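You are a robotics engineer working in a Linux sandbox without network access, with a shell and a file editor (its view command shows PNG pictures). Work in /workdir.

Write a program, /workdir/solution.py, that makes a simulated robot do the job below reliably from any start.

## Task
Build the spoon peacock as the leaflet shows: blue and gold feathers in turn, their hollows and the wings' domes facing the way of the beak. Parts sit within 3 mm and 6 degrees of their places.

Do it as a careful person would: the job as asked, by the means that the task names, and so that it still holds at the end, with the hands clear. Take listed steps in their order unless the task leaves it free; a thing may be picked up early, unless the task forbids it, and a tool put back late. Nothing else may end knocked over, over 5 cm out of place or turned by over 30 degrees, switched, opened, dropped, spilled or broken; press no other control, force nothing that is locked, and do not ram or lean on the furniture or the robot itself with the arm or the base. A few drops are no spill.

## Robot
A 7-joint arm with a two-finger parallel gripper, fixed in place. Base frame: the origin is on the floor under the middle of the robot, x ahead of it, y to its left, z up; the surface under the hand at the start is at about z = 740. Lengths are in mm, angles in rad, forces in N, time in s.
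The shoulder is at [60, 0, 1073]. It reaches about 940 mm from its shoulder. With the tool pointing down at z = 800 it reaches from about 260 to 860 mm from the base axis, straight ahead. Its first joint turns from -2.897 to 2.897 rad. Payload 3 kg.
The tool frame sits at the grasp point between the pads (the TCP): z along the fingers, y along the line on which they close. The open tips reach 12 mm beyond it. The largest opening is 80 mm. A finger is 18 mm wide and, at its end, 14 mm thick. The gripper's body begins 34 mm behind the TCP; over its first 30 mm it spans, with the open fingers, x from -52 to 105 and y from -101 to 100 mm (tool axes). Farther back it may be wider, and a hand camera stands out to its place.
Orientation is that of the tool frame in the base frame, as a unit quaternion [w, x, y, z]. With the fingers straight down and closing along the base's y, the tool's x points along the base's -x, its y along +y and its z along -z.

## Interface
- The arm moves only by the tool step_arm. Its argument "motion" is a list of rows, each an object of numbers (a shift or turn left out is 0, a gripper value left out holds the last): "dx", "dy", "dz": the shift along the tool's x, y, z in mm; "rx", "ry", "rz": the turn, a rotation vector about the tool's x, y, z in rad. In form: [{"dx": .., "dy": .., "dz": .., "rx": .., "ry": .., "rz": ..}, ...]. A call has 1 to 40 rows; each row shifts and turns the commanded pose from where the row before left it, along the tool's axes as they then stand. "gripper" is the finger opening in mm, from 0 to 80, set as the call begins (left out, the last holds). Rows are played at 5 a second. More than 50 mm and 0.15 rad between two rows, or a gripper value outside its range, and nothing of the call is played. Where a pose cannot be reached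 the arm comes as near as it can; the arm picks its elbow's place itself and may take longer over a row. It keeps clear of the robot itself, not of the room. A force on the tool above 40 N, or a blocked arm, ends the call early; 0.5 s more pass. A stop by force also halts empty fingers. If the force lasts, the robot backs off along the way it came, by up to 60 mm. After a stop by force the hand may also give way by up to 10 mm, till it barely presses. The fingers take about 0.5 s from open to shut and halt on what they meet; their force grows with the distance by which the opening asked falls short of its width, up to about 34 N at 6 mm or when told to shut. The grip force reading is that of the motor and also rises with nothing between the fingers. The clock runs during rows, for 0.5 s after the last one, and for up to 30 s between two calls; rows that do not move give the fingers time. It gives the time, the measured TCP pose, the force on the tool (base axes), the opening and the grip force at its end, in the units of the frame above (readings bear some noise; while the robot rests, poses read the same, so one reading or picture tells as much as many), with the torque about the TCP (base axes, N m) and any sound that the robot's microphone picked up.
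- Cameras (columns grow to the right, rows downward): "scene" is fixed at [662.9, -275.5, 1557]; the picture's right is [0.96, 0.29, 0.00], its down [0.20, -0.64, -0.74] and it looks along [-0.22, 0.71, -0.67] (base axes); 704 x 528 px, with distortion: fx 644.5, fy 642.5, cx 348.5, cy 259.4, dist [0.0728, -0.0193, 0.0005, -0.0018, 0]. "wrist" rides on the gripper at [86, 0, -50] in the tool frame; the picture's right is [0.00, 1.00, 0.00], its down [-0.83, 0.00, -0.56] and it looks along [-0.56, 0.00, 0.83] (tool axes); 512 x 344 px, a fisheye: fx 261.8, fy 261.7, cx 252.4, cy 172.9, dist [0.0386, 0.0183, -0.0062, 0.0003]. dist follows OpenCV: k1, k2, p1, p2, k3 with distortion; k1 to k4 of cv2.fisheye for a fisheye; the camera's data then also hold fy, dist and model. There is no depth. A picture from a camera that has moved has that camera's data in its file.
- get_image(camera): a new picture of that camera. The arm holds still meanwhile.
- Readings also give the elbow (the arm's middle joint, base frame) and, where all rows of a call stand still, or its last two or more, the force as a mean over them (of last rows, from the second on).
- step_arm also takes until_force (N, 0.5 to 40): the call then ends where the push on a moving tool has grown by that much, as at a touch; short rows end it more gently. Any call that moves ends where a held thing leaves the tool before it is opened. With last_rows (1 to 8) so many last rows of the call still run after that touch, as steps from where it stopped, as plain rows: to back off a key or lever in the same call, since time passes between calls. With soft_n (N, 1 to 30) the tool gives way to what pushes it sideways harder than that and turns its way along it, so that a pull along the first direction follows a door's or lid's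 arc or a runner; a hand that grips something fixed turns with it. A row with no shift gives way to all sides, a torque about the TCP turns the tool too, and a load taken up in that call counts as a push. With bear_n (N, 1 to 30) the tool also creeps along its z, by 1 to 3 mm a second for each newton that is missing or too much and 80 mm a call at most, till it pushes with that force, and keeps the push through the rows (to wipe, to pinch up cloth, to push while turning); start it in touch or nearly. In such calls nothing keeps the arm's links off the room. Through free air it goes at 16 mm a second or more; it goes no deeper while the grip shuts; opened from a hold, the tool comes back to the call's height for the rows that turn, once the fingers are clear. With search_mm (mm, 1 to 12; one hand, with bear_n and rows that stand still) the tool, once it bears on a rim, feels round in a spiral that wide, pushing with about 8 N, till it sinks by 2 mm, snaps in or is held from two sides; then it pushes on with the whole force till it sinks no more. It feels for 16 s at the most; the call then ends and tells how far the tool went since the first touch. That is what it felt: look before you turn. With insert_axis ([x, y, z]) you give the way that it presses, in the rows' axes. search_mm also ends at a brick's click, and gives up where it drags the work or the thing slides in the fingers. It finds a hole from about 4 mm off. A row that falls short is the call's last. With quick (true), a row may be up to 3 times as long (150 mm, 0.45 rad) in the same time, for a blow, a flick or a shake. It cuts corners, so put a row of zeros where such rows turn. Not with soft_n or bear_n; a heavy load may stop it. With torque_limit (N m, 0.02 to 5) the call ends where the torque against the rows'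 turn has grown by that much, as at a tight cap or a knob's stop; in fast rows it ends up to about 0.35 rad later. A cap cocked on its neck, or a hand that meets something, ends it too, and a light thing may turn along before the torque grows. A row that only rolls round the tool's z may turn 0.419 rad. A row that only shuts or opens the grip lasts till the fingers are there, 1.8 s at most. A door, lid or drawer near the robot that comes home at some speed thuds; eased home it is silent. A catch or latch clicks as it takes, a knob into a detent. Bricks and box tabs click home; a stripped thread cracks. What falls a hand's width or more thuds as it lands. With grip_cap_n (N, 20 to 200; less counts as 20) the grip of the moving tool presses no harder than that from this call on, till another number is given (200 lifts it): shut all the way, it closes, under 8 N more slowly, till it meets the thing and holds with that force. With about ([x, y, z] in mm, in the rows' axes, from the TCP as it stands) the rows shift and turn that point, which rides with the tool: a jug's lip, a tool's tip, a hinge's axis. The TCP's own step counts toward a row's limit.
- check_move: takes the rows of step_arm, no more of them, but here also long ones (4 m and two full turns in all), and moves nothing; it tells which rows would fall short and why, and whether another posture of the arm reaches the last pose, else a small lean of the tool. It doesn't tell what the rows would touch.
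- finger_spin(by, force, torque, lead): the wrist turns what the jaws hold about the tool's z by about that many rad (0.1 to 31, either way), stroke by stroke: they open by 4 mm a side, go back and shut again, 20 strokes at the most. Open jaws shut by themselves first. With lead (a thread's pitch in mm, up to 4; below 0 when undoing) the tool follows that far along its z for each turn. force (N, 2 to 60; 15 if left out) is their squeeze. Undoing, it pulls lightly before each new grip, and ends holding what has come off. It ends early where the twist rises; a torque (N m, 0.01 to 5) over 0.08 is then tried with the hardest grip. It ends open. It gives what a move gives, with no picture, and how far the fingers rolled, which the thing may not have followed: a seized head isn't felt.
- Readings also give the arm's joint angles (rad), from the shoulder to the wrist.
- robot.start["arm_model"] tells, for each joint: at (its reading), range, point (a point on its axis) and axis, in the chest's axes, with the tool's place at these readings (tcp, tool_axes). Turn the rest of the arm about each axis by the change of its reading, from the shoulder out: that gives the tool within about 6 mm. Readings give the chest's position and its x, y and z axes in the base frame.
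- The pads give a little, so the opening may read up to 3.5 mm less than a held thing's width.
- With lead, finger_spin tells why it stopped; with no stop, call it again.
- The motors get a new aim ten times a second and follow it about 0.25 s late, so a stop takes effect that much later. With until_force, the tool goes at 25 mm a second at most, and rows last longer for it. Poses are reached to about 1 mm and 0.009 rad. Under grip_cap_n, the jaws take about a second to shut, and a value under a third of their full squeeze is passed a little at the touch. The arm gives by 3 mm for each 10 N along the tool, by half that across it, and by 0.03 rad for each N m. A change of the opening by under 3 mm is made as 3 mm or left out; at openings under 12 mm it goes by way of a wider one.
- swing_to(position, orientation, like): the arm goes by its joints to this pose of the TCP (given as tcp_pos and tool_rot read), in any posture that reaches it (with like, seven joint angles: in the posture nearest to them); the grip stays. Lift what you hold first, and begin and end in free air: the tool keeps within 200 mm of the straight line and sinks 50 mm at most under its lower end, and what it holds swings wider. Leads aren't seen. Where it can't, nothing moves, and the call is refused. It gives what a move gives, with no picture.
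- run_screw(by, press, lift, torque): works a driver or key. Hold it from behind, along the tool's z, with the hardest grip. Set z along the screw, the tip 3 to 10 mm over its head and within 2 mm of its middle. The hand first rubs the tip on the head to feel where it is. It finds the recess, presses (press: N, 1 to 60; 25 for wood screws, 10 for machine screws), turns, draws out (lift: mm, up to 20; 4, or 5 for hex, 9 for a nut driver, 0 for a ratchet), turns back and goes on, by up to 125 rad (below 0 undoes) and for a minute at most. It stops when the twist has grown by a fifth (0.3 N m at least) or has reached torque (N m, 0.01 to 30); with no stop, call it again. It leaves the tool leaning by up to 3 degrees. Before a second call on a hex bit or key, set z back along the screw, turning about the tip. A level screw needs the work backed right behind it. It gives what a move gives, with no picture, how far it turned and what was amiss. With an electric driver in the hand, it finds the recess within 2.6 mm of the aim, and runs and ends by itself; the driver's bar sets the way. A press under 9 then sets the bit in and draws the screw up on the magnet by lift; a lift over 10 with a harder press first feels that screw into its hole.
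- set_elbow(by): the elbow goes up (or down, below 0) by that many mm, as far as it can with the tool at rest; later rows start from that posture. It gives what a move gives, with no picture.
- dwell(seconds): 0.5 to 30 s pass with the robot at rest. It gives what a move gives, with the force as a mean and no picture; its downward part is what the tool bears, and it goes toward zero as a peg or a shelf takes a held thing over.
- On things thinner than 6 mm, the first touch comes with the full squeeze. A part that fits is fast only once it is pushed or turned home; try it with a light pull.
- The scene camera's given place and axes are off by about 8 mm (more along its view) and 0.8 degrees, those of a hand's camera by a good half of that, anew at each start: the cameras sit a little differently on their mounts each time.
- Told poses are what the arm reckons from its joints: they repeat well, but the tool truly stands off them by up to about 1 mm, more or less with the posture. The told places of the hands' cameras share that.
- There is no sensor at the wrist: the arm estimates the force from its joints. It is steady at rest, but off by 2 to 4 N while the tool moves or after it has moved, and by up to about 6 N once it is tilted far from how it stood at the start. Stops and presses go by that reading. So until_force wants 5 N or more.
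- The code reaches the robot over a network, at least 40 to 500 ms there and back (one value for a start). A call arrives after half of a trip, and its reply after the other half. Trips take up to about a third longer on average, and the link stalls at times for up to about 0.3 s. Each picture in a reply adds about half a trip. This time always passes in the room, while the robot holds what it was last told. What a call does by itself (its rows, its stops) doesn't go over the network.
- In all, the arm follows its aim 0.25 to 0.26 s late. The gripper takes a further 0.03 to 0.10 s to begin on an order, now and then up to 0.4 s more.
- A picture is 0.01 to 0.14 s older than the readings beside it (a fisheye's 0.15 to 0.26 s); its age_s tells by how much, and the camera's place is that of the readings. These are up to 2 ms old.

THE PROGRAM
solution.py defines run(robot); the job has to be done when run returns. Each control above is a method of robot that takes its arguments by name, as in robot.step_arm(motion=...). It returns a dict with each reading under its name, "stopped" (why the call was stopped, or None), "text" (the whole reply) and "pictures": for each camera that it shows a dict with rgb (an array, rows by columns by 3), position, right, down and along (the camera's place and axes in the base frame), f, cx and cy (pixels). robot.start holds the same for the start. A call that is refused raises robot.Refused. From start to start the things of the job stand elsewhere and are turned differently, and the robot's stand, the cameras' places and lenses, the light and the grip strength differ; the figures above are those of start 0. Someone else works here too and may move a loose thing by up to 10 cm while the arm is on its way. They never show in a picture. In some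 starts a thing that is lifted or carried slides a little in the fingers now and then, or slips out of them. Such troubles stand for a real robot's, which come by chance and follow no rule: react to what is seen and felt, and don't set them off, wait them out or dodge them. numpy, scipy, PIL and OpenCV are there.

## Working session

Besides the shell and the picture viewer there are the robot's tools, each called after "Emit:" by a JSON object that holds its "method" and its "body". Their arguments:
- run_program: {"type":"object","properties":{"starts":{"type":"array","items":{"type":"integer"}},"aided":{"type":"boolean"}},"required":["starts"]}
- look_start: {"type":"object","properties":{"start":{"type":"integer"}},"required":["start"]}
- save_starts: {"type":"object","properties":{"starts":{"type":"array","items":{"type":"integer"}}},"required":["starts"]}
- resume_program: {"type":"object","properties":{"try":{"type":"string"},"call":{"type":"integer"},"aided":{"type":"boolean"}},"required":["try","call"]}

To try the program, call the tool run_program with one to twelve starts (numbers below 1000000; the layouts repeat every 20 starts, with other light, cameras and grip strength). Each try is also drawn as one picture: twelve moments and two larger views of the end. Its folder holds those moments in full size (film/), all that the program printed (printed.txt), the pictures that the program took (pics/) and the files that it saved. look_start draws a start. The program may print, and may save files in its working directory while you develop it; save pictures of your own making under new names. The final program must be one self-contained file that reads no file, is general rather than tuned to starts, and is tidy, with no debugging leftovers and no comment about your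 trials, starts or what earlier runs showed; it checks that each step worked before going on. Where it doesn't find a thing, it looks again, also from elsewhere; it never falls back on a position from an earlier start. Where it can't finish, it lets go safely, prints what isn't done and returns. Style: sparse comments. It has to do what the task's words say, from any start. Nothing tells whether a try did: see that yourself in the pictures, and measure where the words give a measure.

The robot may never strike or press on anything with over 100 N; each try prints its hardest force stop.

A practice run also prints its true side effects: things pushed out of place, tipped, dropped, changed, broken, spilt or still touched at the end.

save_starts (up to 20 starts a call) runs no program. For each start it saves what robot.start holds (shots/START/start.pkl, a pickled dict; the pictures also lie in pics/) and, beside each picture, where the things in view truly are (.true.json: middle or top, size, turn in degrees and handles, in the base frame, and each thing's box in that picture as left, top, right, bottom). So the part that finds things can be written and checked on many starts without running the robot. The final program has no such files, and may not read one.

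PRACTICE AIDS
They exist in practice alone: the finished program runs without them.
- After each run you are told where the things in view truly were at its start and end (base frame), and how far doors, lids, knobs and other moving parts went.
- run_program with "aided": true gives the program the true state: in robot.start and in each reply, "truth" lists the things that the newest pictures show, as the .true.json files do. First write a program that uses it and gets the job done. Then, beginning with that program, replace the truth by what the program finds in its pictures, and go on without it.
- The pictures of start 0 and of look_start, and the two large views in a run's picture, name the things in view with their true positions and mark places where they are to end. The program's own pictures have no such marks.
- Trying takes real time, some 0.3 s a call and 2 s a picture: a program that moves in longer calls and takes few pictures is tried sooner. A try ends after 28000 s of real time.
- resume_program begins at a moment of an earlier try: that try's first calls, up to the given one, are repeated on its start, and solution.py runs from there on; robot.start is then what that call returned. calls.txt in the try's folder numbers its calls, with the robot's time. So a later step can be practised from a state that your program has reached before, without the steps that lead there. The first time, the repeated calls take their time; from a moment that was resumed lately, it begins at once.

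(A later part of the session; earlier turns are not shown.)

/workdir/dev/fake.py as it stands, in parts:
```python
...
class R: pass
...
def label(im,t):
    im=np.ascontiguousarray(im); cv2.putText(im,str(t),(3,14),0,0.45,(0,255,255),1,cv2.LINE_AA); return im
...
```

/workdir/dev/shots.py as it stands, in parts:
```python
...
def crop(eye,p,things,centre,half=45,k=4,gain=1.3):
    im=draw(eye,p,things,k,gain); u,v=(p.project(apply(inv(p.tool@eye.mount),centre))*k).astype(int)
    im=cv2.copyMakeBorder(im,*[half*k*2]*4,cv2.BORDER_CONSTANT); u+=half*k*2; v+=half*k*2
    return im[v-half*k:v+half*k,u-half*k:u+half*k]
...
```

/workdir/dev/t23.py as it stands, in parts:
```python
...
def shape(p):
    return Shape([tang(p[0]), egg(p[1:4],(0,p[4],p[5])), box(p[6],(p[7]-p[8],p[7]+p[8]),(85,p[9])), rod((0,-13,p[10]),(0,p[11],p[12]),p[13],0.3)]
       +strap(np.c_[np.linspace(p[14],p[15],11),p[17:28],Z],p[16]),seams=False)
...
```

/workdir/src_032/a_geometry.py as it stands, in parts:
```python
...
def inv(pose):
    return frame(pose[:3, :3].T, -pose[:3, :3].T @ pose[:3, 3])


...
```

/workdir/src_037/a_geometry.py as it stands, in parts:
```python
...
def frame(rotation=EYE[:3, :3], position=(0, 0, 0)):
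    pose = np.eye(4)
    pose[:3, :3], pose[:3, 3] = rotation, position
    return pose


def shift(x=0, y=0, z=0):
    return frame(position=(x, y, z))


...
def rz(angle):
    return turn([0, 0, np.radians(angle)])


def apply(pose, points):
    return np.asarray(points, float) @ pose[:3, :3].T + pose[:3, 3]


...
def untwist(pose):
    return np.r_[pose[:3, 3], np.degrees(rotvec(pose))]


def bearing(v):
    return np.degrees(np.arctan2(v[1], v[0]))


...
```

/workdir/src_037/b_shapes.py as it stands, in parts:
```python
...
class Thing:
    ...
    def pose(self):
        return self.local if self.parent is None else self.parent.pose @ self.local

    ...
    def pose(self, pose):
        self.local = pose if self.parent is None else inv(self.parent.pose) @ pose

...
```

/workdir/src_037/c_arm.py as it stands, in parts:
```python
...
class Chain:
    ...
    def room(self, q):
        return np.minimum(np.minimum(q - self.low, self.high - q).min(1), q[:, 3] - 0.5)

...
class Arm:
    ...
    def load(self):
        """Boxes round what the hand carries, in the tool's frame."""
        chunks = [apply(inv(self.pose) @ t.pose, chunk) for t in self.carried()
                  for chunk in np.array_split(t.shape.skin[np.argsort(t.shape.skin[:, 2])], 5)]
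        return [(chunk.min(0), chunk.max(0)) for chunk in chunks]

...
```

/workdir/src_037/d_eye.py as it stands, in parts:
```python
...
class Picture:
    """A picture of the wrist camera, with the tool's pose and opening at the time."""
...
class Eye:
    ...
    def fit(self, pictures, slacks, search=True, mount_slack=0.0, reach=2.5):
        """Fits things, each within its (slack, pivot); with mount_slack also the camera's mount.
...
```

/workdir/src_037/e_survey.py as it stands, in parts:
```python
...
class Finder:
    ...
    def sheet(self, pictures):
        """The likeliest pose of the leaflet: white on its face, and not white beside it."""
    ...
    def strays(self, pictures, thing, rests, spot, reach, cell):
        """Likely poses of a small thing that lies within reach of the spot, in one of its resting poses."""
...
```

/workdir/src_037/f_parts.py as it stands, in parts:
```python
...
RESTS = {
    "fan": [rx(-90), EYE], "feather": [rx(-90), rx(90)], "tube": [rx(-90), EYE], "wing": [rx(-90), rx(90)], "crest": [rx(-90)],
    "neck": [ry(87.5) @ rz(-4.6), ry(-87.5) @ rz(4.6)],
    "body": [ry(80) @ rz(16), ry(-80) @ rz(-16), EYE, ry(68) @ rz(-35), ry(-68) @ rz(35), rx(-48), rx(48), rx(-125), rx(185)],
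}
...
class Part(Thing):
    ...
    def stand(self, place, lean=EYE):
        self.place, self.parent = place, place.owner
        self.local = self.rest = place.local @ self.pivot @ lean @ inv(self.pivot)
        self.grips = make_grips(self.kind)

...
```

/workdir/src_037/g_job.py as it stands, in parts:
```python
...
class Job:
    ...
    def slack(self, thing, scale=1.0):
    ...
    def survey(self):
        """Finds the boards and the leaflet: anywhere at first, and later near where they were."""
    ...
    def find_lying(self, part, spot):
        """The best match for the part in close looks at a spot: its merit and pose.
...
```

View /workdir/v/a.png

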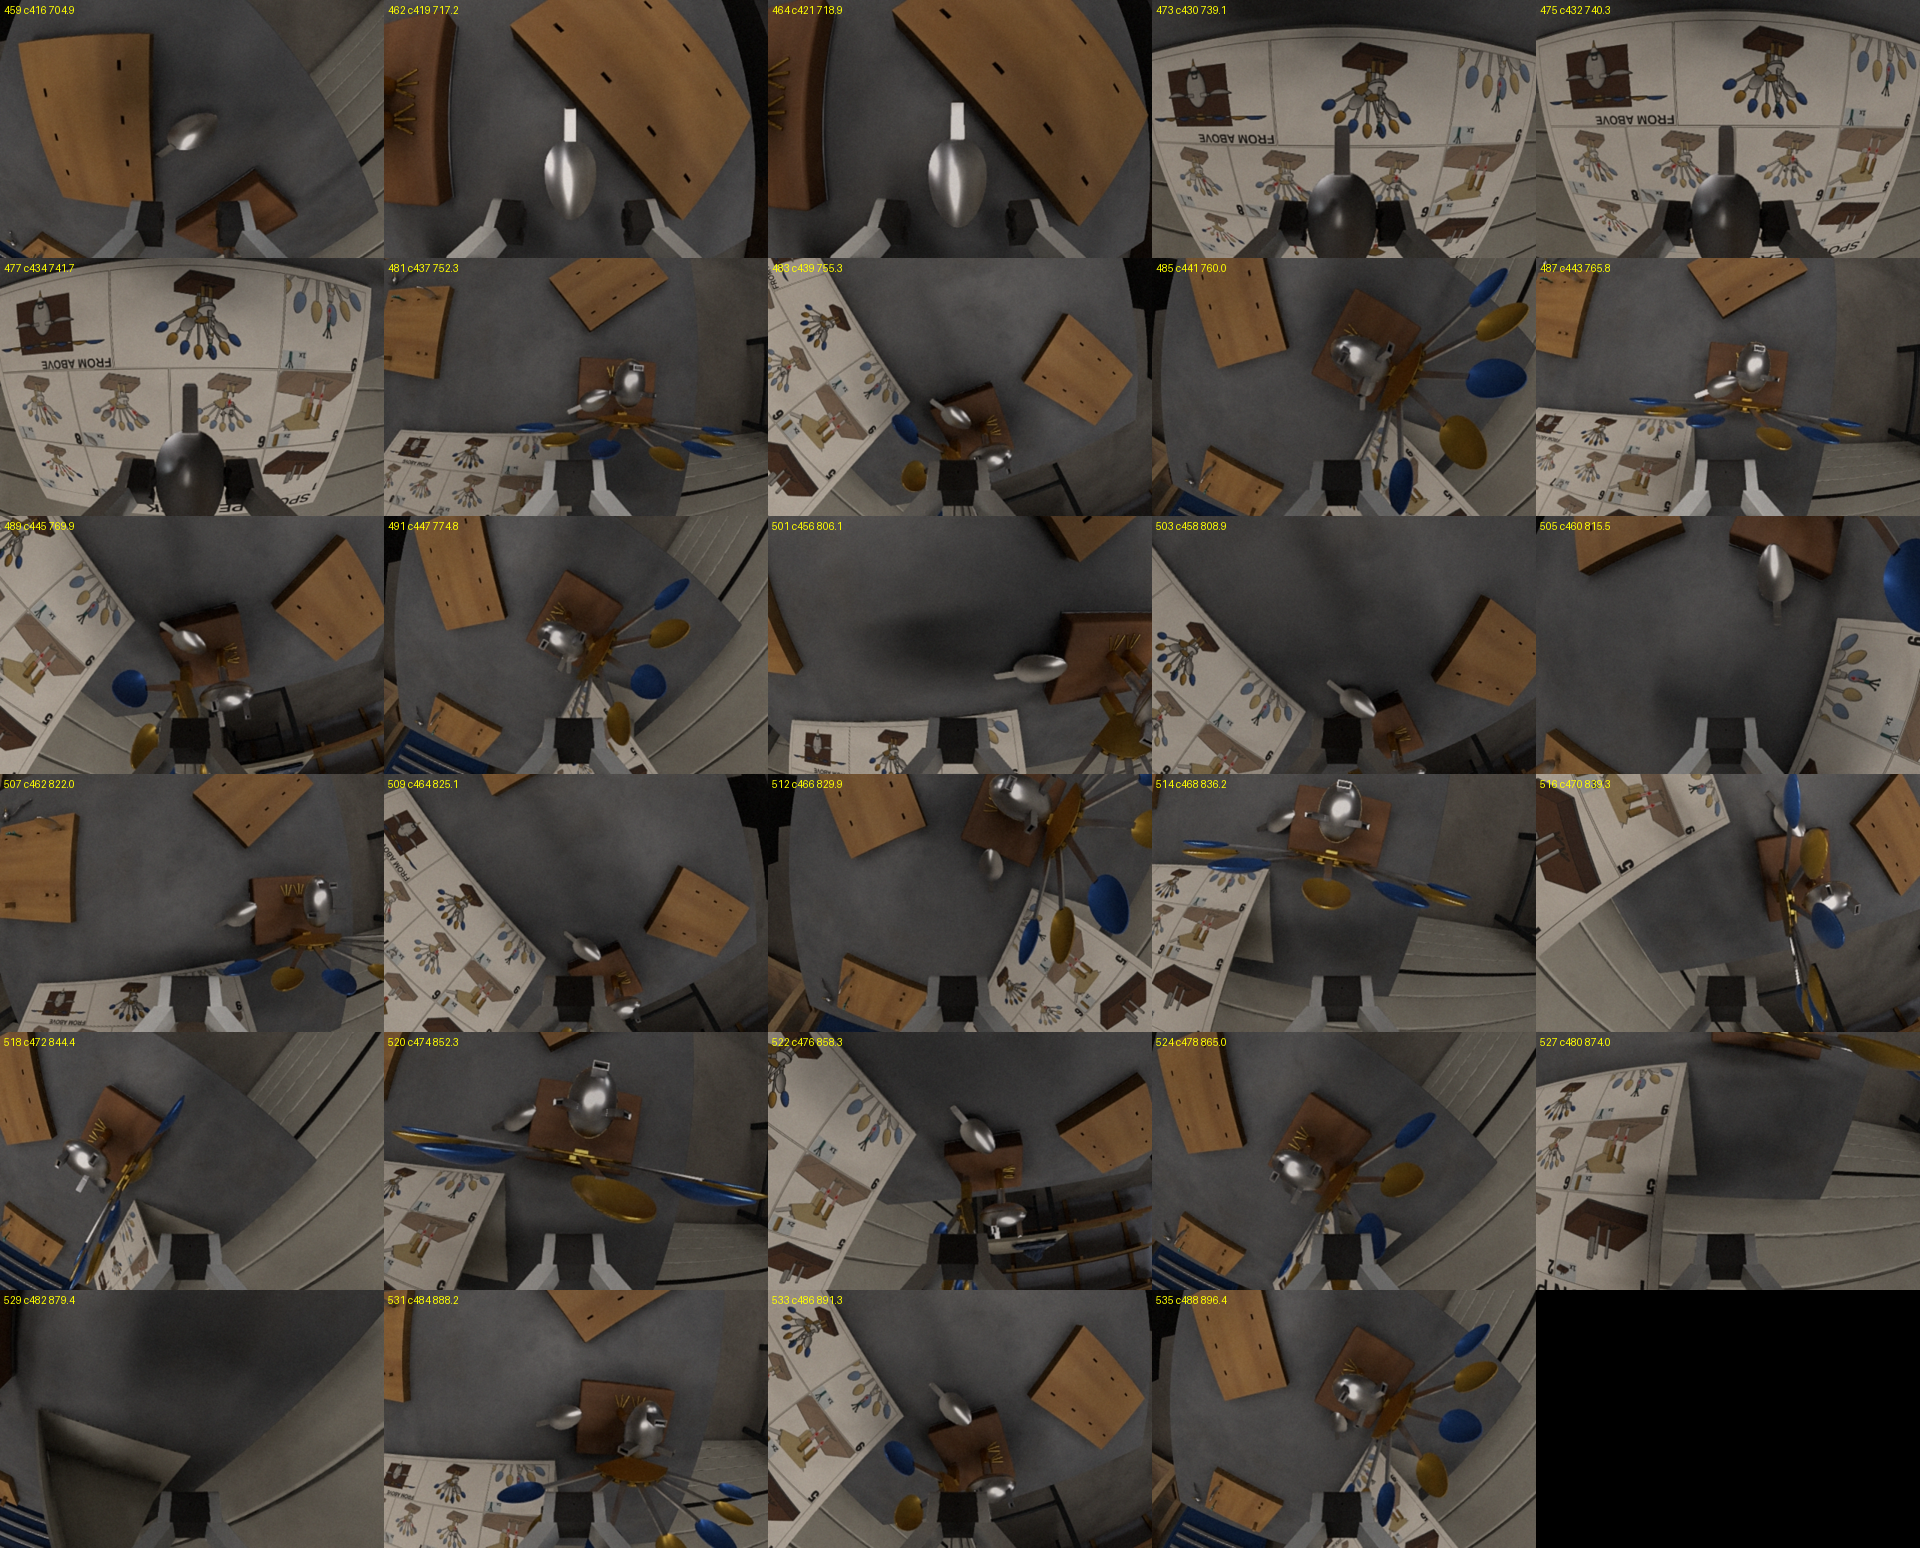

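```bash
cd /workdir && cat dev/shots.py dev/refind.py dev/lyings.py dev/fake.py; cat src/h_plan.py
```

```text
from fake import *
import glob
class Run:
    def __init__(s,n):
        d=glob.glob(f'/workdir/runs/{n}*')[0]; f=open(d+'/shots.pkl','rb'); s.start=pickle.load(f); s.shots=[]
        while True:
            try: s.shots.append(pickle.load(f))
            except EOFError: break
        s.room,s.arm,s.eye=setup(s.start)
    def pic(s,k):
        p=s.shots[k]; P=Picture(p['data'],p['tool'],p['opening']); P.n=k; return P
    def scene(s,k):
        p=s.shots[k]; s.arm.reading=p['read']; s.eye.mount=p['mount']; s.room.things[:]=[]
        for n,P,held in p['things']:
            t=Thing(n,S[n.split()[-1]],None,P)
            if held: t.rest_on(s.arm); s.held=t
            s.room.things.append(t)
    def get(s,n,at=None):
        at=s.arm.pose[:3,3] if at is None else at
        return min([t for t in s.room.things if n in t.name],key=lambda t:np.linalg.norm(apply(t.pose,t.shape.corners.mean(0))-at))
def crop(eye,p,things,centre,half=45,k=4,gain=1.3):
    im=draw(eye,p,things,k,gain); u,v=(p.project(apply(inv(p.tool@eye.mount),centre))*k).astype(int)
    im=cv2.copyMakeBorder(im,*[half*k*2]*4,cv2.BORDER_CONSTANT); u+=half*k*2; v+=half*k*2
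    return im[v-half*k:v+half*k,u-half*k:u+half*k]
def comp(r,k,n=3):
    d=dict(r.shots[k]['data']); d['rgb']=np.max([r.shots[k+i]['data']['rgb'] for i in range(n)],axis=0); return Picture(d,r.shots[k]['tool'],r.shots[k]['opening'])
def restore(r,k):
    """Job with the things as they were believed to be at picture k."""
    rb=R(); rb.start=r.start; j=Job(rb); p=r.shots[k]; j.arm.reading=p['read']; j.arm.aim=j.arm.pose; j.eye.mount=p['mount']; j.eye.doubt=0
    pool=[j.block,j.rack,j.plinth,j.leaflet]+list(j.parts)
    for n,P,held in p['things']:
        t=next(t for t in pool if t.name==n); pool.remove(t); t.parent=None; t.local=P; j.room.things.append(t)
        if held: t.rest_on(j.arm); j.arm.held=t
    j.room.stakes=[c for b in (j.block,j.rack,j.plinth) for c in apply(b.pose,b.shape.corners[:8])]+list(apply(j.leaflet.pose,[(-210,0,0),(210,0,0)]))
    for t in j.parts:
        if t.parent is None and t.place is not None and t in j.room.things:
            for pl in [q.seat for q in j.parts if q.kind==t.kind]+j.perches(j.neck)+[q.home for q in j.parts if q.home]+[t.place]:
                if np.linalg.norm((pl.pose-t.pose)[:3,3])<5 and pl.pose[:3,0]@t.pose[:3,0]>0: t.place=pl; t.rest_on(pl.owner); t.rest=t.local; break
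    return j
def plan_view(j,path='/workdir/v/a.png',extra=(),scale=1.0):
    """Top view of the believed world."""
    pts=[apply(t.pose,t.shape.skin) for t in j.room.things]; allp=np.vstack(pts); lo=allp.min(0)-40; hi=allp.max(0)+40
    im=np.full((int((hi[0]-lo[0])*scale),int((hi[1]-lo[1])*scale),3),255,np.uint8)
    for P,c in [(p,None) for p in pts]+[(np.atleast_2d(e),(0,0,255)) for e in extra]:
        for p in P[np.argsort(P[:,2])]:
            h=np.clip((p[2]-740)/200,0,1); cv2.circle(im,(int((hi[1]-p[1])*scale),int((hi[0]-p[0])*scale)),1,c or (int(200*(1-h)),int(150*h+40),int(255*h*.5)),-1)
    cv2.imwrite(path,im); return im
"""Repeats close searches offline on recorded pictures."""
from shots import *
import pickle,sys,time
cases={(c[0],c[1]):c for c in pickle.load(open('lyings.pkl','rb'))}; runs={}
def redo(run,k):
    c=cases[(run,k)]
    if run not in runs: runs.clear(); runs[run]=Run(run)
    r=runs[run]; j=restore(r,k); ks=[k]+[i for i in (k+1,k+2) if (run,i) not in cases and i<len(r.shots)]; P=[r.pic(i) for i in ks]
    part=[p for p in j.parts if p.name==c[2] and p not in j.room.things][-1]; part.parent=None; part.place=None
    j.look_at=lambda *x:P; M=[]; mt=j.match; j.match=lambda *x:(lambda r:(M.append(f"[{x[2][0][0]:.2f}|{max(m for m,_ in r):.2f}]"),r)[1])(mt(*x)); t0=time.time(); merit,part.pose=j.find_lying(part,c[3])[:2]
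    cen=apply(part.pose,(part.shape.corners.min(0)+part.shape.corners.max(0))/2)
    T=[x for i in ks for x in r.shots[i]['truth'] if part.name in x['name'] and 'block' not in x['name']]; x=min(T,key=lambda x:np.linalg.norm(cen-x['centre'])) if T else dict(centre=[0,0,0],tilt=0)
    return j,part,P,merit,x,f"{run[-2:]}:{k} {part.kind} {c[4]:.2f}->{merit:.2f} off {c[5]:.1f}->{np.linalg.norm(cen-x['centre']):.1f} {(part.pose[:3,:3].T@(x['centre']-cen)).round(1)} tilt {x['tilt']} vs {np.degrees(np.arccos(part.pose[2,2].clip(-1,1))):.0f} up {part.pose[2,:3].round(1)} t{time.time()-t0:.0f} "+"".join(M)
if __name__=='__main__':
    ims=[]
    for a in sys.argv[1:]:
        s,k=a.split(':'); j,part,P,merit,x,text=redo((s if '_' in s else '028_start'+s),int(k)); print(text,flush=True)
        ims+=[label(crop(j.eye,p,[part],apply(part.pose,part.shape.middle),85,2,1.5),a) for p in P[:3:2]]
    sheet(ims,4,'../v/a.png')
import re,sys,glob,collections,numpy as np,pickle
T=collections.defaultdict(lambda:[[],[],[]]); cases=[]
for d in sorted(sum([glob.glob(f'/workdir/runs/{a}_*') for a in sys.argv[1:]],[])):
    part=None; giveup=False
    for l in open(d+'/log.txt'):
        l=re.sub(r'\s+',' ',l)
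        if 'GIVE UP' in l: giveup=True
        if m:=re.search(r' find (.*) ',l): part=m[1]
        if (m:=re.search(r'([\d.]+) c\d+ lying (\d+) \[(.*?)\] ([-\d.]+) \[.*?\] truth \[(.*?)\] off \[(.*?)\] tilt (\d+) vs ([\d.]+)',l)) and float(m[4])>0:
            off=np.linalg.norm(np.array(m[6].split(),float)); k=0 if off<3.5 else 1 if off<30 else 2
            cases.append((d.split('/')[-1],int(m[2]),part,np.array(m[3].split(),float),float(m[4]),off,giveup))
            if not giveup: T[part.split()[-1]][k].append((float(m[4]),d[-2:]+':'+m[2]))
for p,(a,b,c) in T.items():
    print(p,len(a),'right low:',*[f'{s}({w})' for s,w in sorted(a)[:5]],'| near:',*[f'{s}({w})' for s,w in sorted(b)[::-1][:14]],'| wrong high:',*[f'{s}({w})' for s,w in sorted(c)[::-1][:5]])
pickle.dump(cases,open('lyings.pkl','wb'))
from lay import *
import time
np.set_printoptions(precision=2,suppress=True,linewidth=200)
S=make_shapes()
LYING=shift(z=4)@RESTS['neck'][0]
class R: pass
def setup(start):
    r=R(); r.start=start; room=Room(740.); arm=Arm(r,room); eye=Eye(r,arm,room); return room,arm,eye
def furnish():
    T={}
    def add(n,shape,parent=None,local=EYE): T[n]=Thing(n,S[shape],T.get(parent),local)
    for n in ('block','rack','plinth','leaflet','neck'): add(n,n)
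    add('fan','fan','block',shift(45,70,50)); add('body','body','block',shift(-65,50,20)); add('crest','crest','block',shift(30,-70,4)@rx(1.5))
    for k,x in enumerate((20,70)): add(f'tube{k}','tube','block',shift(x,5,20))
    for k,x in enumerate((-75,-20)): add(f'wing{k}','wing','block',shift(x,-70,4)@rx(2.5))
    for k,x in enumerate((-50,0,50)): add(f'gold{k}','feather','rack',shift(x,-40.4,4)@rx(-3.15))
    for k,x in enumerate((-75,-25,25,75)): add(f'blue{k}','feather','rack',shift(x,39.6,4)@rx(-3.15))
    return T
def true_poses(truth):
    g=lambda n:[t for t in truth if t['name']==n]
    out={}
    if g('peacock plinth'): t=g('peacock plinth')[0]; out['plinth']=shift(*t['centre'][:2],740)@rz(t['yaw'])
    if len(g('leg tube'))==2:
        out['block']=shift(*np.mean([t['centre'][:2] for t in g('leg tube')],0),740)@rz(g('peacock body')[0]['yaw'])@shift(-45,-5)
    if len(g('blue feather'))==4:
        out['rack']=shift(*np.mean([t['centre'][:2] for t in g('blue feather')],0),740)@rz(g('blue feather')[0]['yaw'])@shift(0,-45)
    if g('peacock neck'): t=g('peacock neck')[0]; out['neck']=shift(*t['centre'])@rz(t['yaw'])
    return out
def draw(eye,p,things,k=2,gain=1.):
    im=cv2.resize(np.clip(p.rgb[...,::-1]*gain,0,255).astype(np.uint8),None,fx=k,fy=k,interpolation=cv2.INTER_CUBIC)
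    for t in things:
        s=Sighting(eye,p,t)
        for u,v in (s.pixels+.5)*k: im[int(v):int(v)+2,int(u):int(u)+2]=(0,255,0)
    return im
def sheet(ims,cols,path):
    ims=list(ims)
    while len(ims)%cols: ims.append(np.zeros_like(ims[0]))
    cv2.imwrite(path,np.vstack([np.hstack(ims[k:k+cols]) for k in range(0,len(ims),cols)]))
def label(im,t):
    im=np.ascontiguousarray(im); cv2.putText(im,str(t),(3,14),0,0.45,(0,255,255),1,cv2.LINE_AA); return im
def lookat(start):
    c=start['pictures']['scene']; return c['position']+c['along']*(740-c['position'][2])/c['along'][2]

    # ------------------------------------------------------------ planning

    def rate(self, thing, pose, lift, grips):
        """How well each grip suits the thing at this pose, from which it leaves by lift; 0 if not at all."""
        goals = np.array([[pose @ g.pose, pose @ g.pose @ shift(z=-45), shift(*lift) @ pose @ g.pose] for g in grips])
        cloud = self.room.cloud(self.group(thing))
        distances = np.linalg.norm((cloud - apply(pose, thing.shape.middle))[:, :2], axis=1)
        near, cloud, merits = cloud[distances < 270 + np.hypot(*lift[:2])], cloud[distances < 480], np.zeros(len(grips))
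        gaps = [self.room.clearance(poses, g.opening, near).min() for poses, g in zip(goals, grips)]
        clear = np.flatnonzero(np.array(gaps) > 0.3)
        if len(clear):
            q, room = self.arm.chain.postures(goals[clear].reshape(-1, 4, 4))
            balls = self.arm.chain.balls(q[::3])
            whole = np.ptp(q[:, 6].reshape(-1, 3), axis=1) < 1.5
            for k, spare, arm in zip(clear, room.reshape(-1, 3).min(1) * whole, balls):
                if spare > 0.08 and self.room.clearance(goals[k, :1], grips[k].opening, cloud, arm[None])[0] > 0.3:
                    merits[k] = min(spare / 0.5, 1) * (0.5 + min(gaps[k] / 16, 0.5)) / (1 + 0.5 * grips[k].cost)
        return merits

    def rate_at(self, part, place=None):
        """Ratings of the part's grips where it is, or at a place; to put it in, its tip has to be free and in sight."""
        def serves(grip):
            sight = unit(apply(inv(grip.pose @ self.eye.mount), part.tip))
            free = not part.tang or apply(grip.pose, [(-9.5, 0, 12), (9.5, 0, 12)])[:, 2].min() > 4
            return free and grip.pose[2, 2] < 0.1 and grip.width > 4 and abs(sight[1]) < 0.54

        pose = part.pose if place is None else place.pose @ shift(z=place.drop)
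        fit = np.array([place is None or not place.depth or serves(grip) for grip in part.grips])
        place = place or part.place
        lift = (place.pose @ shift(z=place.depth + 26) - pose)[:3, 3] if place and place.depth else (0, 0, 25)
        merits = np.zeros(len(fit))
        if fit.any():
            merits[fit] = self.rate(part, pose, lift, list(itertools.compress(part.grips, fit)))
        return merits

    def free_spots(self, skip, reach):
        """Points among the things on the table that have nothing within reach."""
        spots = np.mgrid[-400:401:20, -500:501:20].reshape(2, -1).T + self.plinth.pose[:2, 3]
        gaps = cKDTree(self.room.cloud(skip)[:, :2]).query(spots)[0]
        return spots[(self.room.outside(spots) < -20) & (gaps > reach)]

    def plan(self, part, failures=0):
        """The grip and the next place for a part: its seat, else a perch or a bed from which it gets there.

        After a slide or misses, other places are preferred. Returns None if no grip suits.
        """
        held = self.arm.held is part
        here = np.eye(len(part.grips))[-1] if held else self.rate_at(part)
        here *= self.random.uniform(0.4, 1, len(here)) ** min(failures + part.picks // 3, 3)
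        direct = self.rate_at(part, part.seat)

        def option(merits, place):
            tried = held and place.key == part.goal.key
            doubtful = not part.trust and place is part.seat and part.kind not in ("fan", "body")
            shunned = held and (doubtful or tried and failures % 3 == 2)
            return here * merits * (0.001 if shunned else 1 + tried), place

        def better(place):
            return place.pose[2, 2] > part.pose[2, 2] + 0.3 or part.parent is self.body and place.owner is not self.body

        options, rated, onward = [option(direct, part.seat)], [], np.sqrt(direct)
        for places in (self.perches, self.beds, lambda part: []):
            if max(merits.max() for merits, _ in options) < 0.08 * here.max():
                rated += [(self.rate_at(part, place), place) for place in places(part)]
                worths = [0.7 * (np.sqrt(merits) * onward).max() + 0.01 * better(place) for merits, place in rated]
                options += [option(worth * merits * (held | (worth > onward)), place)
                            for (merits, place), worth in zip(rated, worths)]
                onward = np.max([onward] + [worth * np.sqrt(merits) for (merits, _), worth in zip(rated, worths)], axis=0)
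        merits, place = max(options, key=lambda option: option[0].max())
        return (part.grips[merits.argmax()], place) if merits.any() else None

    def perches(self, part):
        """Free places in the holders where the part can stand; for a tube or the fan also the seat, turned."""
        if not part.tang:
            seats = {"fan": [Place(self.plinth, part.seat.local, 28, 4, 21)], "tube": [part.seat], "body": []}[part.kind]
            angles = range(0, 360, 45 if part.kind == "tube" else 180)
            return [place.turned(angle) for place in [part.home] + seats for angle in angles]
        slots = [(self.block, 80, -70)] + [(p.home.owner, *p.home.local[:2, 3]) for p in self.parts if p.home and p.tang]
        places = [Place(owner, shift(x, y, 4) @ rz(angle), 16, 1, 8 if part.kind == "wing" else 4)
                  for owner, x, y in slots for angle in (0, 180)]
        places += [Place(self.body, self.neck.seat.local @ rz(angle), 17, 1, 4) for angle in (0, 180) if part.kind == "wing"]
        taken = [p.pose[:3, 3] for p in self.parts if p is not part]
        return [place for place in places if np.linalg.norm(taken - place.pose[:3, 3], axis=1).min() > 15]

    def beds(self, part):
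        """Places on the boards and the table where the part could rest: as it does now, or more upright.

        For a part that has been hard to get at, there are more of them.
        """
        if part.place:
            return []
        count, step = (28, 22.5) if part.snags else (10, 45)
        spots = self.free_spots([part], 35)
        spots = spots[np.argsort(np.abs(np.linalg.norm(spots, axis=1) - 560))]
        chosen = [self.rack.pose[:2, 3], apply(self.block.pose, (0, -33, 0))[:2], apply(self.block.pose, (-15, 35, 0))[:2]]
        for spot in spots:
            if len(chosen) < count and np.linalg.norm(chosen - spot, axis=1).min() > 55:
                chosen.append(spot)
        up = -part.local[2, :3] if self.arm.held is part else part.pose[2, :3]
        nearest = max(RESTS[part.kind], key=lambda rest: rest[2, :3] @ up)
        rests = [nearest if nearest[2, :3] @ up > 0.55 else EYE]
        rests += [rest for rest in RESTS[part.kind]
                  if rest[2, 2] > rests[0][2, 2] + 0.3 and rest[2, :3] @ rests[0][2, :3] > -0.1]
        cloud, places = cKDTree(self.room.cloud([part])), []
        for rest, spot, angle in itertools.product(rests, chosen, np.arange(0, 360, step) + bearing(self.block.pose[:, 0])):
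            points = apply(rest, part.shape.skin)
            rest = shift(*-(points.min(0) + points.max(0))[:2] / 2, 3 - points[:, 2].min()) @ rest
            pose = shift(*spot, self.room.ground(np.array([[*spot, 0]]))[0]) @ rz(angle) @ rest
            points = apply(pose, part.shape.skin)
            if np.ptp(self.room.ground(points)) == 0 and cloud.query(points + (0, 0, 10))[0].min() > 10:
                places.append(Place(None, pose, 0))
        return places

    def ease(self, part):
        return np.sort(self.rate_at(part))[-3:].mean()

    def touches(self, part, ends):
        """Poses in which the shut fingers bear on a lying part, so far from its middle toward its ends."""
        points, grips = apply(part.pose, part.shape.skin), []
        for end in ends:
            near = apply(part.pose, part.shape.middle + (0, 0, end * np.ptp(part.shape.corners[:, 2])))
            heights = points[:, 2] - 0.4 * np.linalg.norm(points - near, axis=1)
            spot = np.r_[points[heights > heights.max() - 2.5, :2].mean(0), points[heights.argmax(), 2]]
            yaws = np.arange(0, 360, 20) + self.random.uniform(0, 20)
            for yaw, lean in itertools.product(yaws, (0, -25, -45, -60, -72, 15, 35)):
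                roll = self.random.choice((0, 0, 20, -20))
                pose = hand(spot, yaw, lean) @ rz(roll)
                pose = pose @ shift(*np.sign(pose[2, :2].round(2)) * (9, 13), -12)  # Their lowest corner is on the spot.
                grips.append(Grip(inv(part.pose) @ pose, 0, 0, (abs(lean) + 2 * abs(roll)) / 40 + 6 * abs(end)))
        return grips

    def raking(self, part):
        """A pose in which the shut fingers bear on a lying part, and a move that draws it into the open."""
        start, points, grips = part.pose, apply(part.pose, part.shape.skin), self.touches(part, (0, -0.35, 0.35))
        grips = ranked(grips, self.rate(part, start, (0, 0, 8), grips), 16)
        cloud = self.room.cloud([part])
        cloud = cKDTree(cloud[cloud[:, 2] > points[:, 2].min() + 3])
        options, middle = [], points.mean(0)
        for distance, angle in itertools.product((35, 70, 120), np.arange(0, 360, 30) + self.random.uniform(0, 30)):
            move = rz(angle)[:3, 0] * distance
            outside = self.room.outside(middle + move)
            inward = outside < max(self.room.outside(middle) - 10, 0)
            if grips and (inward or outside < 50):
                merits = self.rate(part, start, move, grips) * self.rate(part, start, move / 2, grips)
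                if merits.any():
                    gap = cloud.query(points + np.linspace(0.3, 1, 12)[:, None, None] * move)[0].min()
                    part.pose = self.room.settled(part.shape, shift(*move) @ start, 10)
                    part.lie(self.room)
                    merit = (self.ease(part) + distance / 4000) * np.clip(gap / 8, 0.1, 1) ** 2 * merits.max() ** 0.2
                    options.append((merit * (1 if inward else 0.1), start @ grips[merits.argmax()].pose, move))
        part.pose = start
        part.lie(self.room)
        if not options:
            raise Trouble(f"the {part.name} lies out of the hand's reach")
        return max(options, key=lambda option: option[0])[1:]

    def foresee(self, part, margin=0):
        """Ratings of the part's grips where it waits and at its seat, once the parts before it are in.

        The first also hold if the plinth should creep nearer or aside by the margin.
        """
        earlier, start = self.parts[:self.parts.index(part)], self.plinth.pose
        states = [(thing, thing.parent, thing.local) for thing in earlier + [self.plinth]]
        for other in earlier:
            other.parent, other.local = other.seat.owner, other.seat.local
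        here, there = self.rate_at(part), self.rate_at(part, part.seat)
        for angle in (-60, 60):
            if here.any() and there.any():
                self.plinth.pose = shift(*apply(rz(angle), margin * unit((part.pose - start)[:3, 3] * (1, 1, 0)))) @ start
                here = np.minimum(here, self.rate_at(part))
        for thing, parent, local in states:
            thing.parent, thing.local = parent, local
        return here, there

    def suits(self, part, least, margin, ease):
        if not part.place and self.ease(part) < min(least, ease):
            return False
        here, there = self.foresee(part, margin)
        if part.place:
            return (here * there).max() > least or min(here.max(), there.max()) > 2 * least
        return there.max() > least

    def order_feathers(self):
        """Those nearest the plinth go first, and the seats that would overhang the rack are filled last."""
        toward = unit((self.rack.pose - self.plinth.pose)[:3, 3])
        for first, last in ((1, 4), (4, 8)):
            run = slice(first + sum(p.place is p.seat for p in self.parts[first:last]), last)
            self.parts[first:last] = sorted(self.parts[first:last], key=lambda p: (
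                p.place is not p.seat, p.place is not None, np.linalg.norm((p.pose - self.plinth.pose)[:2, 3])))
            seats = sorted((p.seat for p in self.parts[run]), key=lambda seat: (
                3 * abs(seat.local[0, 2]) + 0.5 * self.plinth.pose[:3, :3] @ seat.local[:3, 2] @ toward))
            for part, seat in zip(self.parts[run], seats):
                part.seat = seat

    def plinth_grips(self):
        """By the firmest holds that the parts on it leave free."""
        plinth, load = self.plinth, self.group(self.plinth)[1:]
        holds = ["post", "pins"]
        for part in load:
            holds = {"fan": ["pins"], "tube": ["pin tips"], "body": ["socket"]}.get(part.kind, holds)
        grips = [grip for hold in holds for grip in make_grips(hold)]
        cloud = self.room.cloud([t for t in self.room.things if t not in load])
        grips = [g for g in grips if self.room.clearance(plinth.pose @ g.pose @ [EYE, shift(z=-45)], g.opening, cloud).min() > 1]
        return ranked(grips, self.rate(plinth, plinth.pose, (0, 0, 50), grips))

    def plinth_way(self, goal, grips):
        """A grip and poses that take the plinth to the goal, just above the table."""
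        plinth, start = self.plinth, self.plinth.pose
        cloud = self.room.cloud(self.group(plinth))
        cloud = cloud[np.linalg.norm(cloud - start[:3, 3], axis=1) < 450]
        low, tree = cloud[cloud[:, 2] < TABLE + 45], cKDTree(cloud)
        top = np.vstack([apply(inv(start) @ t.pose, t.shape.skin[::4]) for t in self.group(plinth)[1:]] + [(0, 38, 68)])
        ends = shift(*(goal - start)[:3, 3]) @ start, shift(*(start - goal)[:3, 3]) @ goal
        for via in (goal,) + ends:
            way = [start] + line(start, via, 8, 4) + line(via, goal, 8, 4)
            gaps = [min(np.linalg.norm(np.maximum(np.abs(apply(inv(pose), low)[:, :2]) - (70, 55), 0), axis=1).min(),
                        tree.query(apply(pose, top), distance_upper_bound=40)[0].min() - 8) for pose in way]
            if min(gaps) < min(6, gaps[0] - 0.3) or gaps[-1] < 10:
                continue
            for grip in grips:
                poses = np.array(way[::3] + [goal]) @ grip.pose
                poses = np.vstack([poses, poses[-1:] @ shift(z=-45)])
                q, room = self.arm.chain.postures(poses)
                if (room.min() > 0.06 and np.abs(np.diff(q[:, 6])).max() < 1
                        and self.room.clearance(poses, grip.opening, cloud).min() > 5):
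                    return grip, way

    def sites(self, angles):
        """Poses for the plinth, turned by the angles from facing the robot; the handiest first."""
        start, options = self.plinth.pose, []
        for spot, angle in itertools.product([start[:2, 3], *self.free_spots(self.group(self.plinth), 66)], angles):
            cost = np.linalg.norm(spot - start[:2, 3]) + abs(angle + 3) + 2 * max(0, abs(np.linalg.norm(spot) - 620) - 70)
            options.append((cost, shift(*spot, start[2, 3]) @ rz(bearing(spot) - 90 + angle)))
        return [goal for _, goal in sorted(options, key=lambda option: option[0])]

    def plinth_aside(self, part):
        """A grip and a way to where the plinth lets the hand get on with a lying part; None if that does not help."""
        def merit(pose):
            plinth.pose = pose
            merits = self.rate_at(part)
            if part.kind == "fan" and merits.any():
                merits *= np.max([self.rate_at(part, place) for place in self.perches(part)], axis=0)
            merits = np.r_[merits, 0.15 * self.rate(part, part.pose, (0, 0, 8), touches)]
            plinth.pose = start
            return np.sort(merits)[-2:].mean()

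        plinth, start, grips, touches = self.plinth, self.plinth.pose, self.plinth_grips(), self.touches(part, [0])[::2]
        upon = (np.abs(apply(inv(start) @ part.pose, part.shape.middle)[:2]) < (70, 55)).all()
        part.rest_on(plinth if upon else None)
        enough = 1.5 * merit(start) + 0.03
        if grips and (upon or part.kind == "fan" or merit(raised(start, -1000)) > enough):
            sites = self.sites((-8, 8, -35, 35, -70, 70))
            ways = (self.plinth_way(goal, grips) for goal in sites[:100] + sites[100:1500:7] if merit(goal) > enough)
            return next(filter(None, ways), None)

    def plinth_plan(self):
        """A grip and a way to where the plinth faces the robot with room for the hand; None if it is there."""
        plinth, start, grips = self.plinth, self.plinth.pose, self.plinth_grips()
        options = [start] if unit(start[:2, 1]) @ unit(start[:2, 3]) > 0.8 else []
        options += self.sites((-8, 8, -24, 24))[:240] if grips else []
        checks, ways = [part for part in self.parts[::-1] if not self.seated(part)], {}
        plinth.pose = raised(start, -1000)
        eases = {part: 0.6 * self.ease(part) * (lowest(part.shape, part.pose) < TABLE + 24) for part in checks}
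        plinth.pose = start
        levels = ((0.22, 25), (0.1, 15), (0.03, 6))[len(self.group(plinth)) > 1:]
        for demands, (k, goal) in itertools.product(levels, enumerate(options)):
            if k not in ways:
                ways[k] = None if goal is start else self.plinth_way(goal, grips)
            if ways[k] or goal is start:
                plinth.pose = goal
                self.order_feathers()
                hindrance = next((part for part in checks if not self.suits(part, *demands, eases[part])), None)
                plinth.pose = start
                if hindrance is None:
                    return ways[k]
                checks.sort(key=lambda part: part is not hindrance)
        raise Trouble("there is no room for the peacock")

    def access(self, part):
        """How well a lying part can be gripped when its turn comes, by its best few grips."""
        return np.sort(self.foresee(part, 20)[0])[-4:].mean()

    def parking(self, part):
        """A grip, and beds where the part can still be reached when its turn comes."""
        start, here, beds = part.pose, self.rate_at(part), self.beds(part)
        merits = np.array([here * self.rate_at(part, bed) for bed in beds])
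        if not merits.any():
            raise Trouble(f"there is no place to lay the {part.name} aside")
        for row, bed in zip(merits, beds):
            if row.any():
                part.pose = raised(bed.pose, -3)
                row *= self.access(part) ** 2 + 0.02 * self.rate_at(part).mean()
                part.pose = start
        best = merits.max(0).argmax()
        return part.grips[best], ranked(beds, merits[:, best])
```

Emit:
{"method": "save_starts", "body": {"starts": [409]}}

```text
shots/409: start.pkl, pics/000_scene.true.json, pics/000_wrist.true.json
```

```bash
cd /workdir/dev && cat > r409.py <<'E'
from shots import *
import json,os,glob
from PIL import Image
D='/workdir/runs/037_start409/pics/'
start=pickle.load(open('/workdir/shots/409/start.pkl','rb'))
def job():
    rb=R(); rb.start=start; return Job(rb)
j0=job(); M0=j0.eye.mount.copy()
NAMES=sorted(int(os.path.basename(f)[:3]) for f in glob.glob(D+'*_wrist.png'))
def pic(n,opening=41):
    d=json.load(open(D+f'{n:03d}_wrist.json')); d['rgb']=np.array(Image.open(D+f'{n:03d}_wrist.png').convert('RGB'))
    cam=frame(Rotation.from_matrix(np.c_[d['right'],d['down'],d['along']]).as_matrix(),d['position'])
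    return Picture(d,cam@inv(M0),opening)
def state():
    j=job(); st=pickle.load(open('s409.pkl','rb')); j.eye.mount=st['mount']; j.eye.doubt=0
    for t,P in zip((j.block,j.rack,j.plinth,j.leaflet),st['poses']): t.pose=P; j.room.things.append(t)
    for p in j.parts[:11]: p.stand(p.seat); j.room.things.append(p)
    j.room.things+=[j.parts[12],j.parts[14]]
    j.room.stakes=[c for b in (j.block,j.rack,j.plinth) for c in apply(b.pose,b.shape.corners[:8])]+list(apply(j.leaflet.pose,[(-210,0,0),(210,0,0)]))
    w=j.parts[11]; w.parent=None; w.place=None; w.local=shift(600,0,750)
    return j,w
if __name__=='__main__':
    j=job(); it=iter(NAMES[1:]); print(NAMES[:20])
    j.sweep=lambda r:[pic(next(it),80) for _ in range(7)]
    j.look_at=lambda p,d,a:[pic(next(it),80) for _ in a]
    j.survey(); print(untwist(inv(M0)@j.eye.mount),untwist(j.plinth.pose))
    j.plinth.pose=shift(632,100,j.plinth.pose[2,3])@rz(-92)
    for p in j.parts[:11]: p.stand(p.seat)
    j.room.things.remove(j.parts[11])
    P=[pic(n,0) for n in (507,514,520,531,535)]
    print(j.eye.fit(P,{t:j.slack(t,2) for t in (j.plinth,j.block,j.rack)}),untwist(j.plinth.pose))
    pickle.dump(dict(mount=j.eye.mount,poses=[t.pose for t in (j.block,j.rack,j.plinth,j.leaflet)]),open('s409.pkl','wb'))
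E
python r409.py && cat > t90.py <<'E'
from r409 import *
j,w=state()
ims=[]
for ns in ((501,503,505),(531,533,535),(520,522,524)):
    P=[pic(n,0) for n in ns]; j.look_at=lambda *x:P
    w.pose=shift(600,0,750)
    found=j.finder.strays(P,w,RESTS['wing'],np.array([630,10,740.]),75,1.5)
    print([(round(m,2),apply(p,w.shape.middle).round(),round(bearing(p[:,2]))) for m,p in found[:8]])
    t0=time.time(); m,w.pose=j.find_lying(w,np.array([630,10,740.])); print(ns,m,apply(w.pose,(0,0,41)),w.pose[:3,2],w.pose[:3,1],time.time()-t0)
    ims+=[label(crop(j.eye,p,[w],np.array([634,-2,759.]),85,2,1.5),n) for p,n in zip(P,ns)]
sheet(ims,3,'../v/a.png')
E
python t90.py
```

```text
[0, 3, 6, 8, 10, 13, 15, 18, 21, 23, 26, 28, 31, 33, 36, 38, 41, 43, 46, 49]
[ 0.14 -2.33  7.27 -0.03 -0.12 -0.09] [ 625.65  105.62  739.72    0.     -0.09 -109.09]
[np.float64(0.6142876897122659), np.float64(0.8132408389837731), np.float64(0.8128416270772422)] [632.59  98.48 739.85  -0.     0.01 -92.47]
[(np.float64(0.51), array([631.,   5., 743.]), -24), (np.float64(0.51), array([631.,   5., 746.]), -24), (np.float64(0.31), array([592.,  91., 771.]), 84), (np.float64(0.31), array([593.,  91., 774.]), 84), (np.float64(0.23), array([682.,  57., 771.]), 96), (np.float64(0.23), array([683.,  57., 774.]), 96), (np.float64(0.23), array([667.,  14., 743.]), -150), (np.float64(0.23), array([667.,  14., 746.]), -150)]
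(501, 503, 505) 0.5154044401000639 [621.41   7.44 747.43] [ 0.89 -0.44  0.06] [-0.06  0.02  1.  ] 3.7599239349365234
[(np.float64(0.46), array([627.,  16., 774.]), 180), (np.float64(0.46), array([627.,  16., 771.]), 180), (np.float64(0.43), array([641.,   5., 743.]), -156), (np.float64(0.43), array([641.,   5., 746.]), -156), (np.float64(0.33), array([696.,  43., 743.]), -102), (np.float64(0.33), array([696.,  43., 746.]), -102), (np.float64(0.26), array([619.,  87., 771.]), 144), (np.float64(0.26), array([619.,  87., 774.]), 144)]
(531, 533, 535) 0.49231686538434816 [626.49  13.68 767.05] [-1.    0.02 -0.01] [-0.01 -0.13  0.99] 4.385912656784058
[(np.float64(0.51), array([634.,   1., 743.]), 114), (np.float64(0.51), array([634.,   1., 746.]), 114), (np.float64(0.39), array([635.,  11., 771.]), -60), (np.float64(0.39), array([635.,  11., 774.]), -60), (np.float64(0.33), array([592.,  91., 771.]), 84), (np.float64(0.33), array([593.,  91., 774.]), 84), (np.float64(0.29), array([698.,  49., 743.]), -102), (np.float64(0.29), array([697.,  49., 746.]), -102)]
(520, 522, 524) 0.8143356558778382 [634.08  -1.48 756.57] [-0.39  0.85  0.36] [-0.14 -0.44  0.89] 4.354212284088135
```

View /workdir/v/a.png

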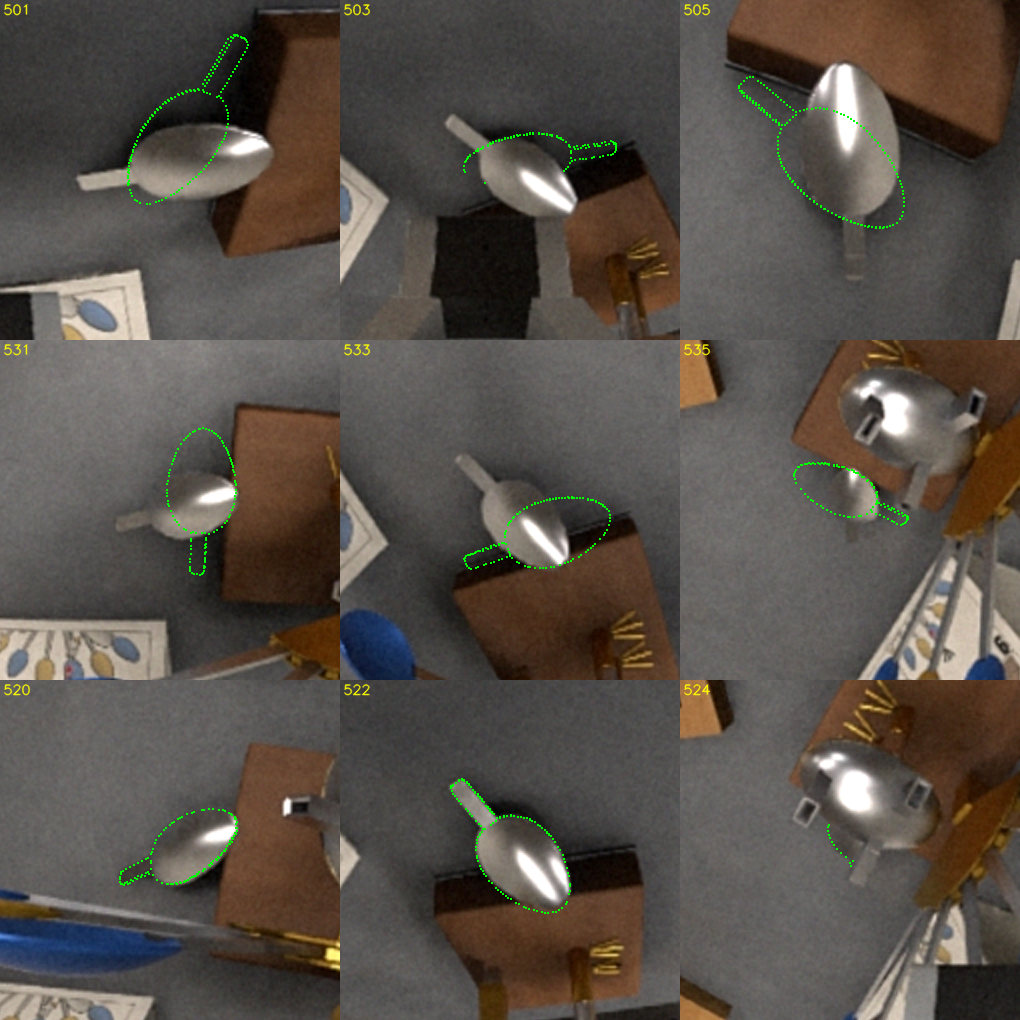

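```bash
cd /workdir && cat > dev/strip.py <<'E'
import glob,os,sys,numpy as np
from PIL import Image,ImageDraw
run,t0,t1=sys.argv[1],float(sys.argv[2]),float(sys.argv[3])
fs=sorted(glob.glob(f'/workdir/runs/{run}/pics/*_wrist.png'),key=lambda f:int(os.path.basename(f).split('_')[0]))
g=[c for c in (l.split() for l in open(f'/workdir/runs/{run}/calls.txt')) if c[-1]=='get_image']
sel=[(f,c) for f,c in zip(fs[-len(g):],g) if t0<float(c[1])<t1]
W=Image.new('RGB',(384*5,258*((len(sel)+4)//5)))
for i,(f,c) in enumerate(sel):
    im=Image.open(f).resize((384,258)); ImageDraw.Draw(im).text((4,4),f"{os.path.basename(f)[:4]} c{c[0]} {c[1]}",fill='yellow'); W.paste(im,(384*(i%5),258*(i//5)))
W.save('/workdir/v/a.png')
E
python dev/strip.py 037_start409 600 706; awk '$2>600 && $2<705' runs/037_start409/calls.txt | cut -c1-120 | tr '\n' ';'
```

```text
358 601.3 s step_arm;359 601.5 s get_image;360 606.9 s step_arm;361 607.0 s get_image;362 609.0 s step_arm;363 609.0 s get_image;364 610.5 s step_arm;365 611.7 s step_arm;366 613.9 s step_arm;367 614.0 s get_image;368 616.0 s step_arm;369 616.1 s get_image;370 617.3 s step_arm;371 618.5 s step_arm;372 620.1 s step_arm;373 623.4 s step_arm;374 623.5 s get_image;375 626.7 s step_arm;376 626.8 s get_image;377 630.8 s step_arm;378 630.9 s get_image;379 634.2 s step_arm;380 634.4 s get_image;381 638.3 s step_arm;382 638.4 s get_image;383 641.4 s step_arm;384 641.5 s get_image;385 646.0 s step_arm;386 646.1 s get_image;387 651.5 s step_arm;388 651.6 s get_image;389 654.7 s step_arm;390 654.8 s get_image;391 659.4 s step_arm;392 659.5 s get_image;393 666.8 s step_arm;394 668.9 s step_arm;395 669.0 s get_image;396 674.6 s step_arm;397 674.7 s get_image;398 677.1 s step_arm;399 678.7 s step_arm;400 680.1 s step_arm;401 681.1 s step_arm;402 682.7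 s step_arm;403 684.1 s step_arm;404 685.1 s step_arm;405 686.5 s step_arm;406 687.7 s step_arm;407 689.6 s step_arm;408 689.7 s get_image;409 692.9 s step_arm;410 693.0 s get_image;411 695.2 s step_arm;412 695.3 s get_image;413 699.5 s step_arm;414 699.6 s get_image;415 704.8 s step_arm;416 704.9 s get_image;
```

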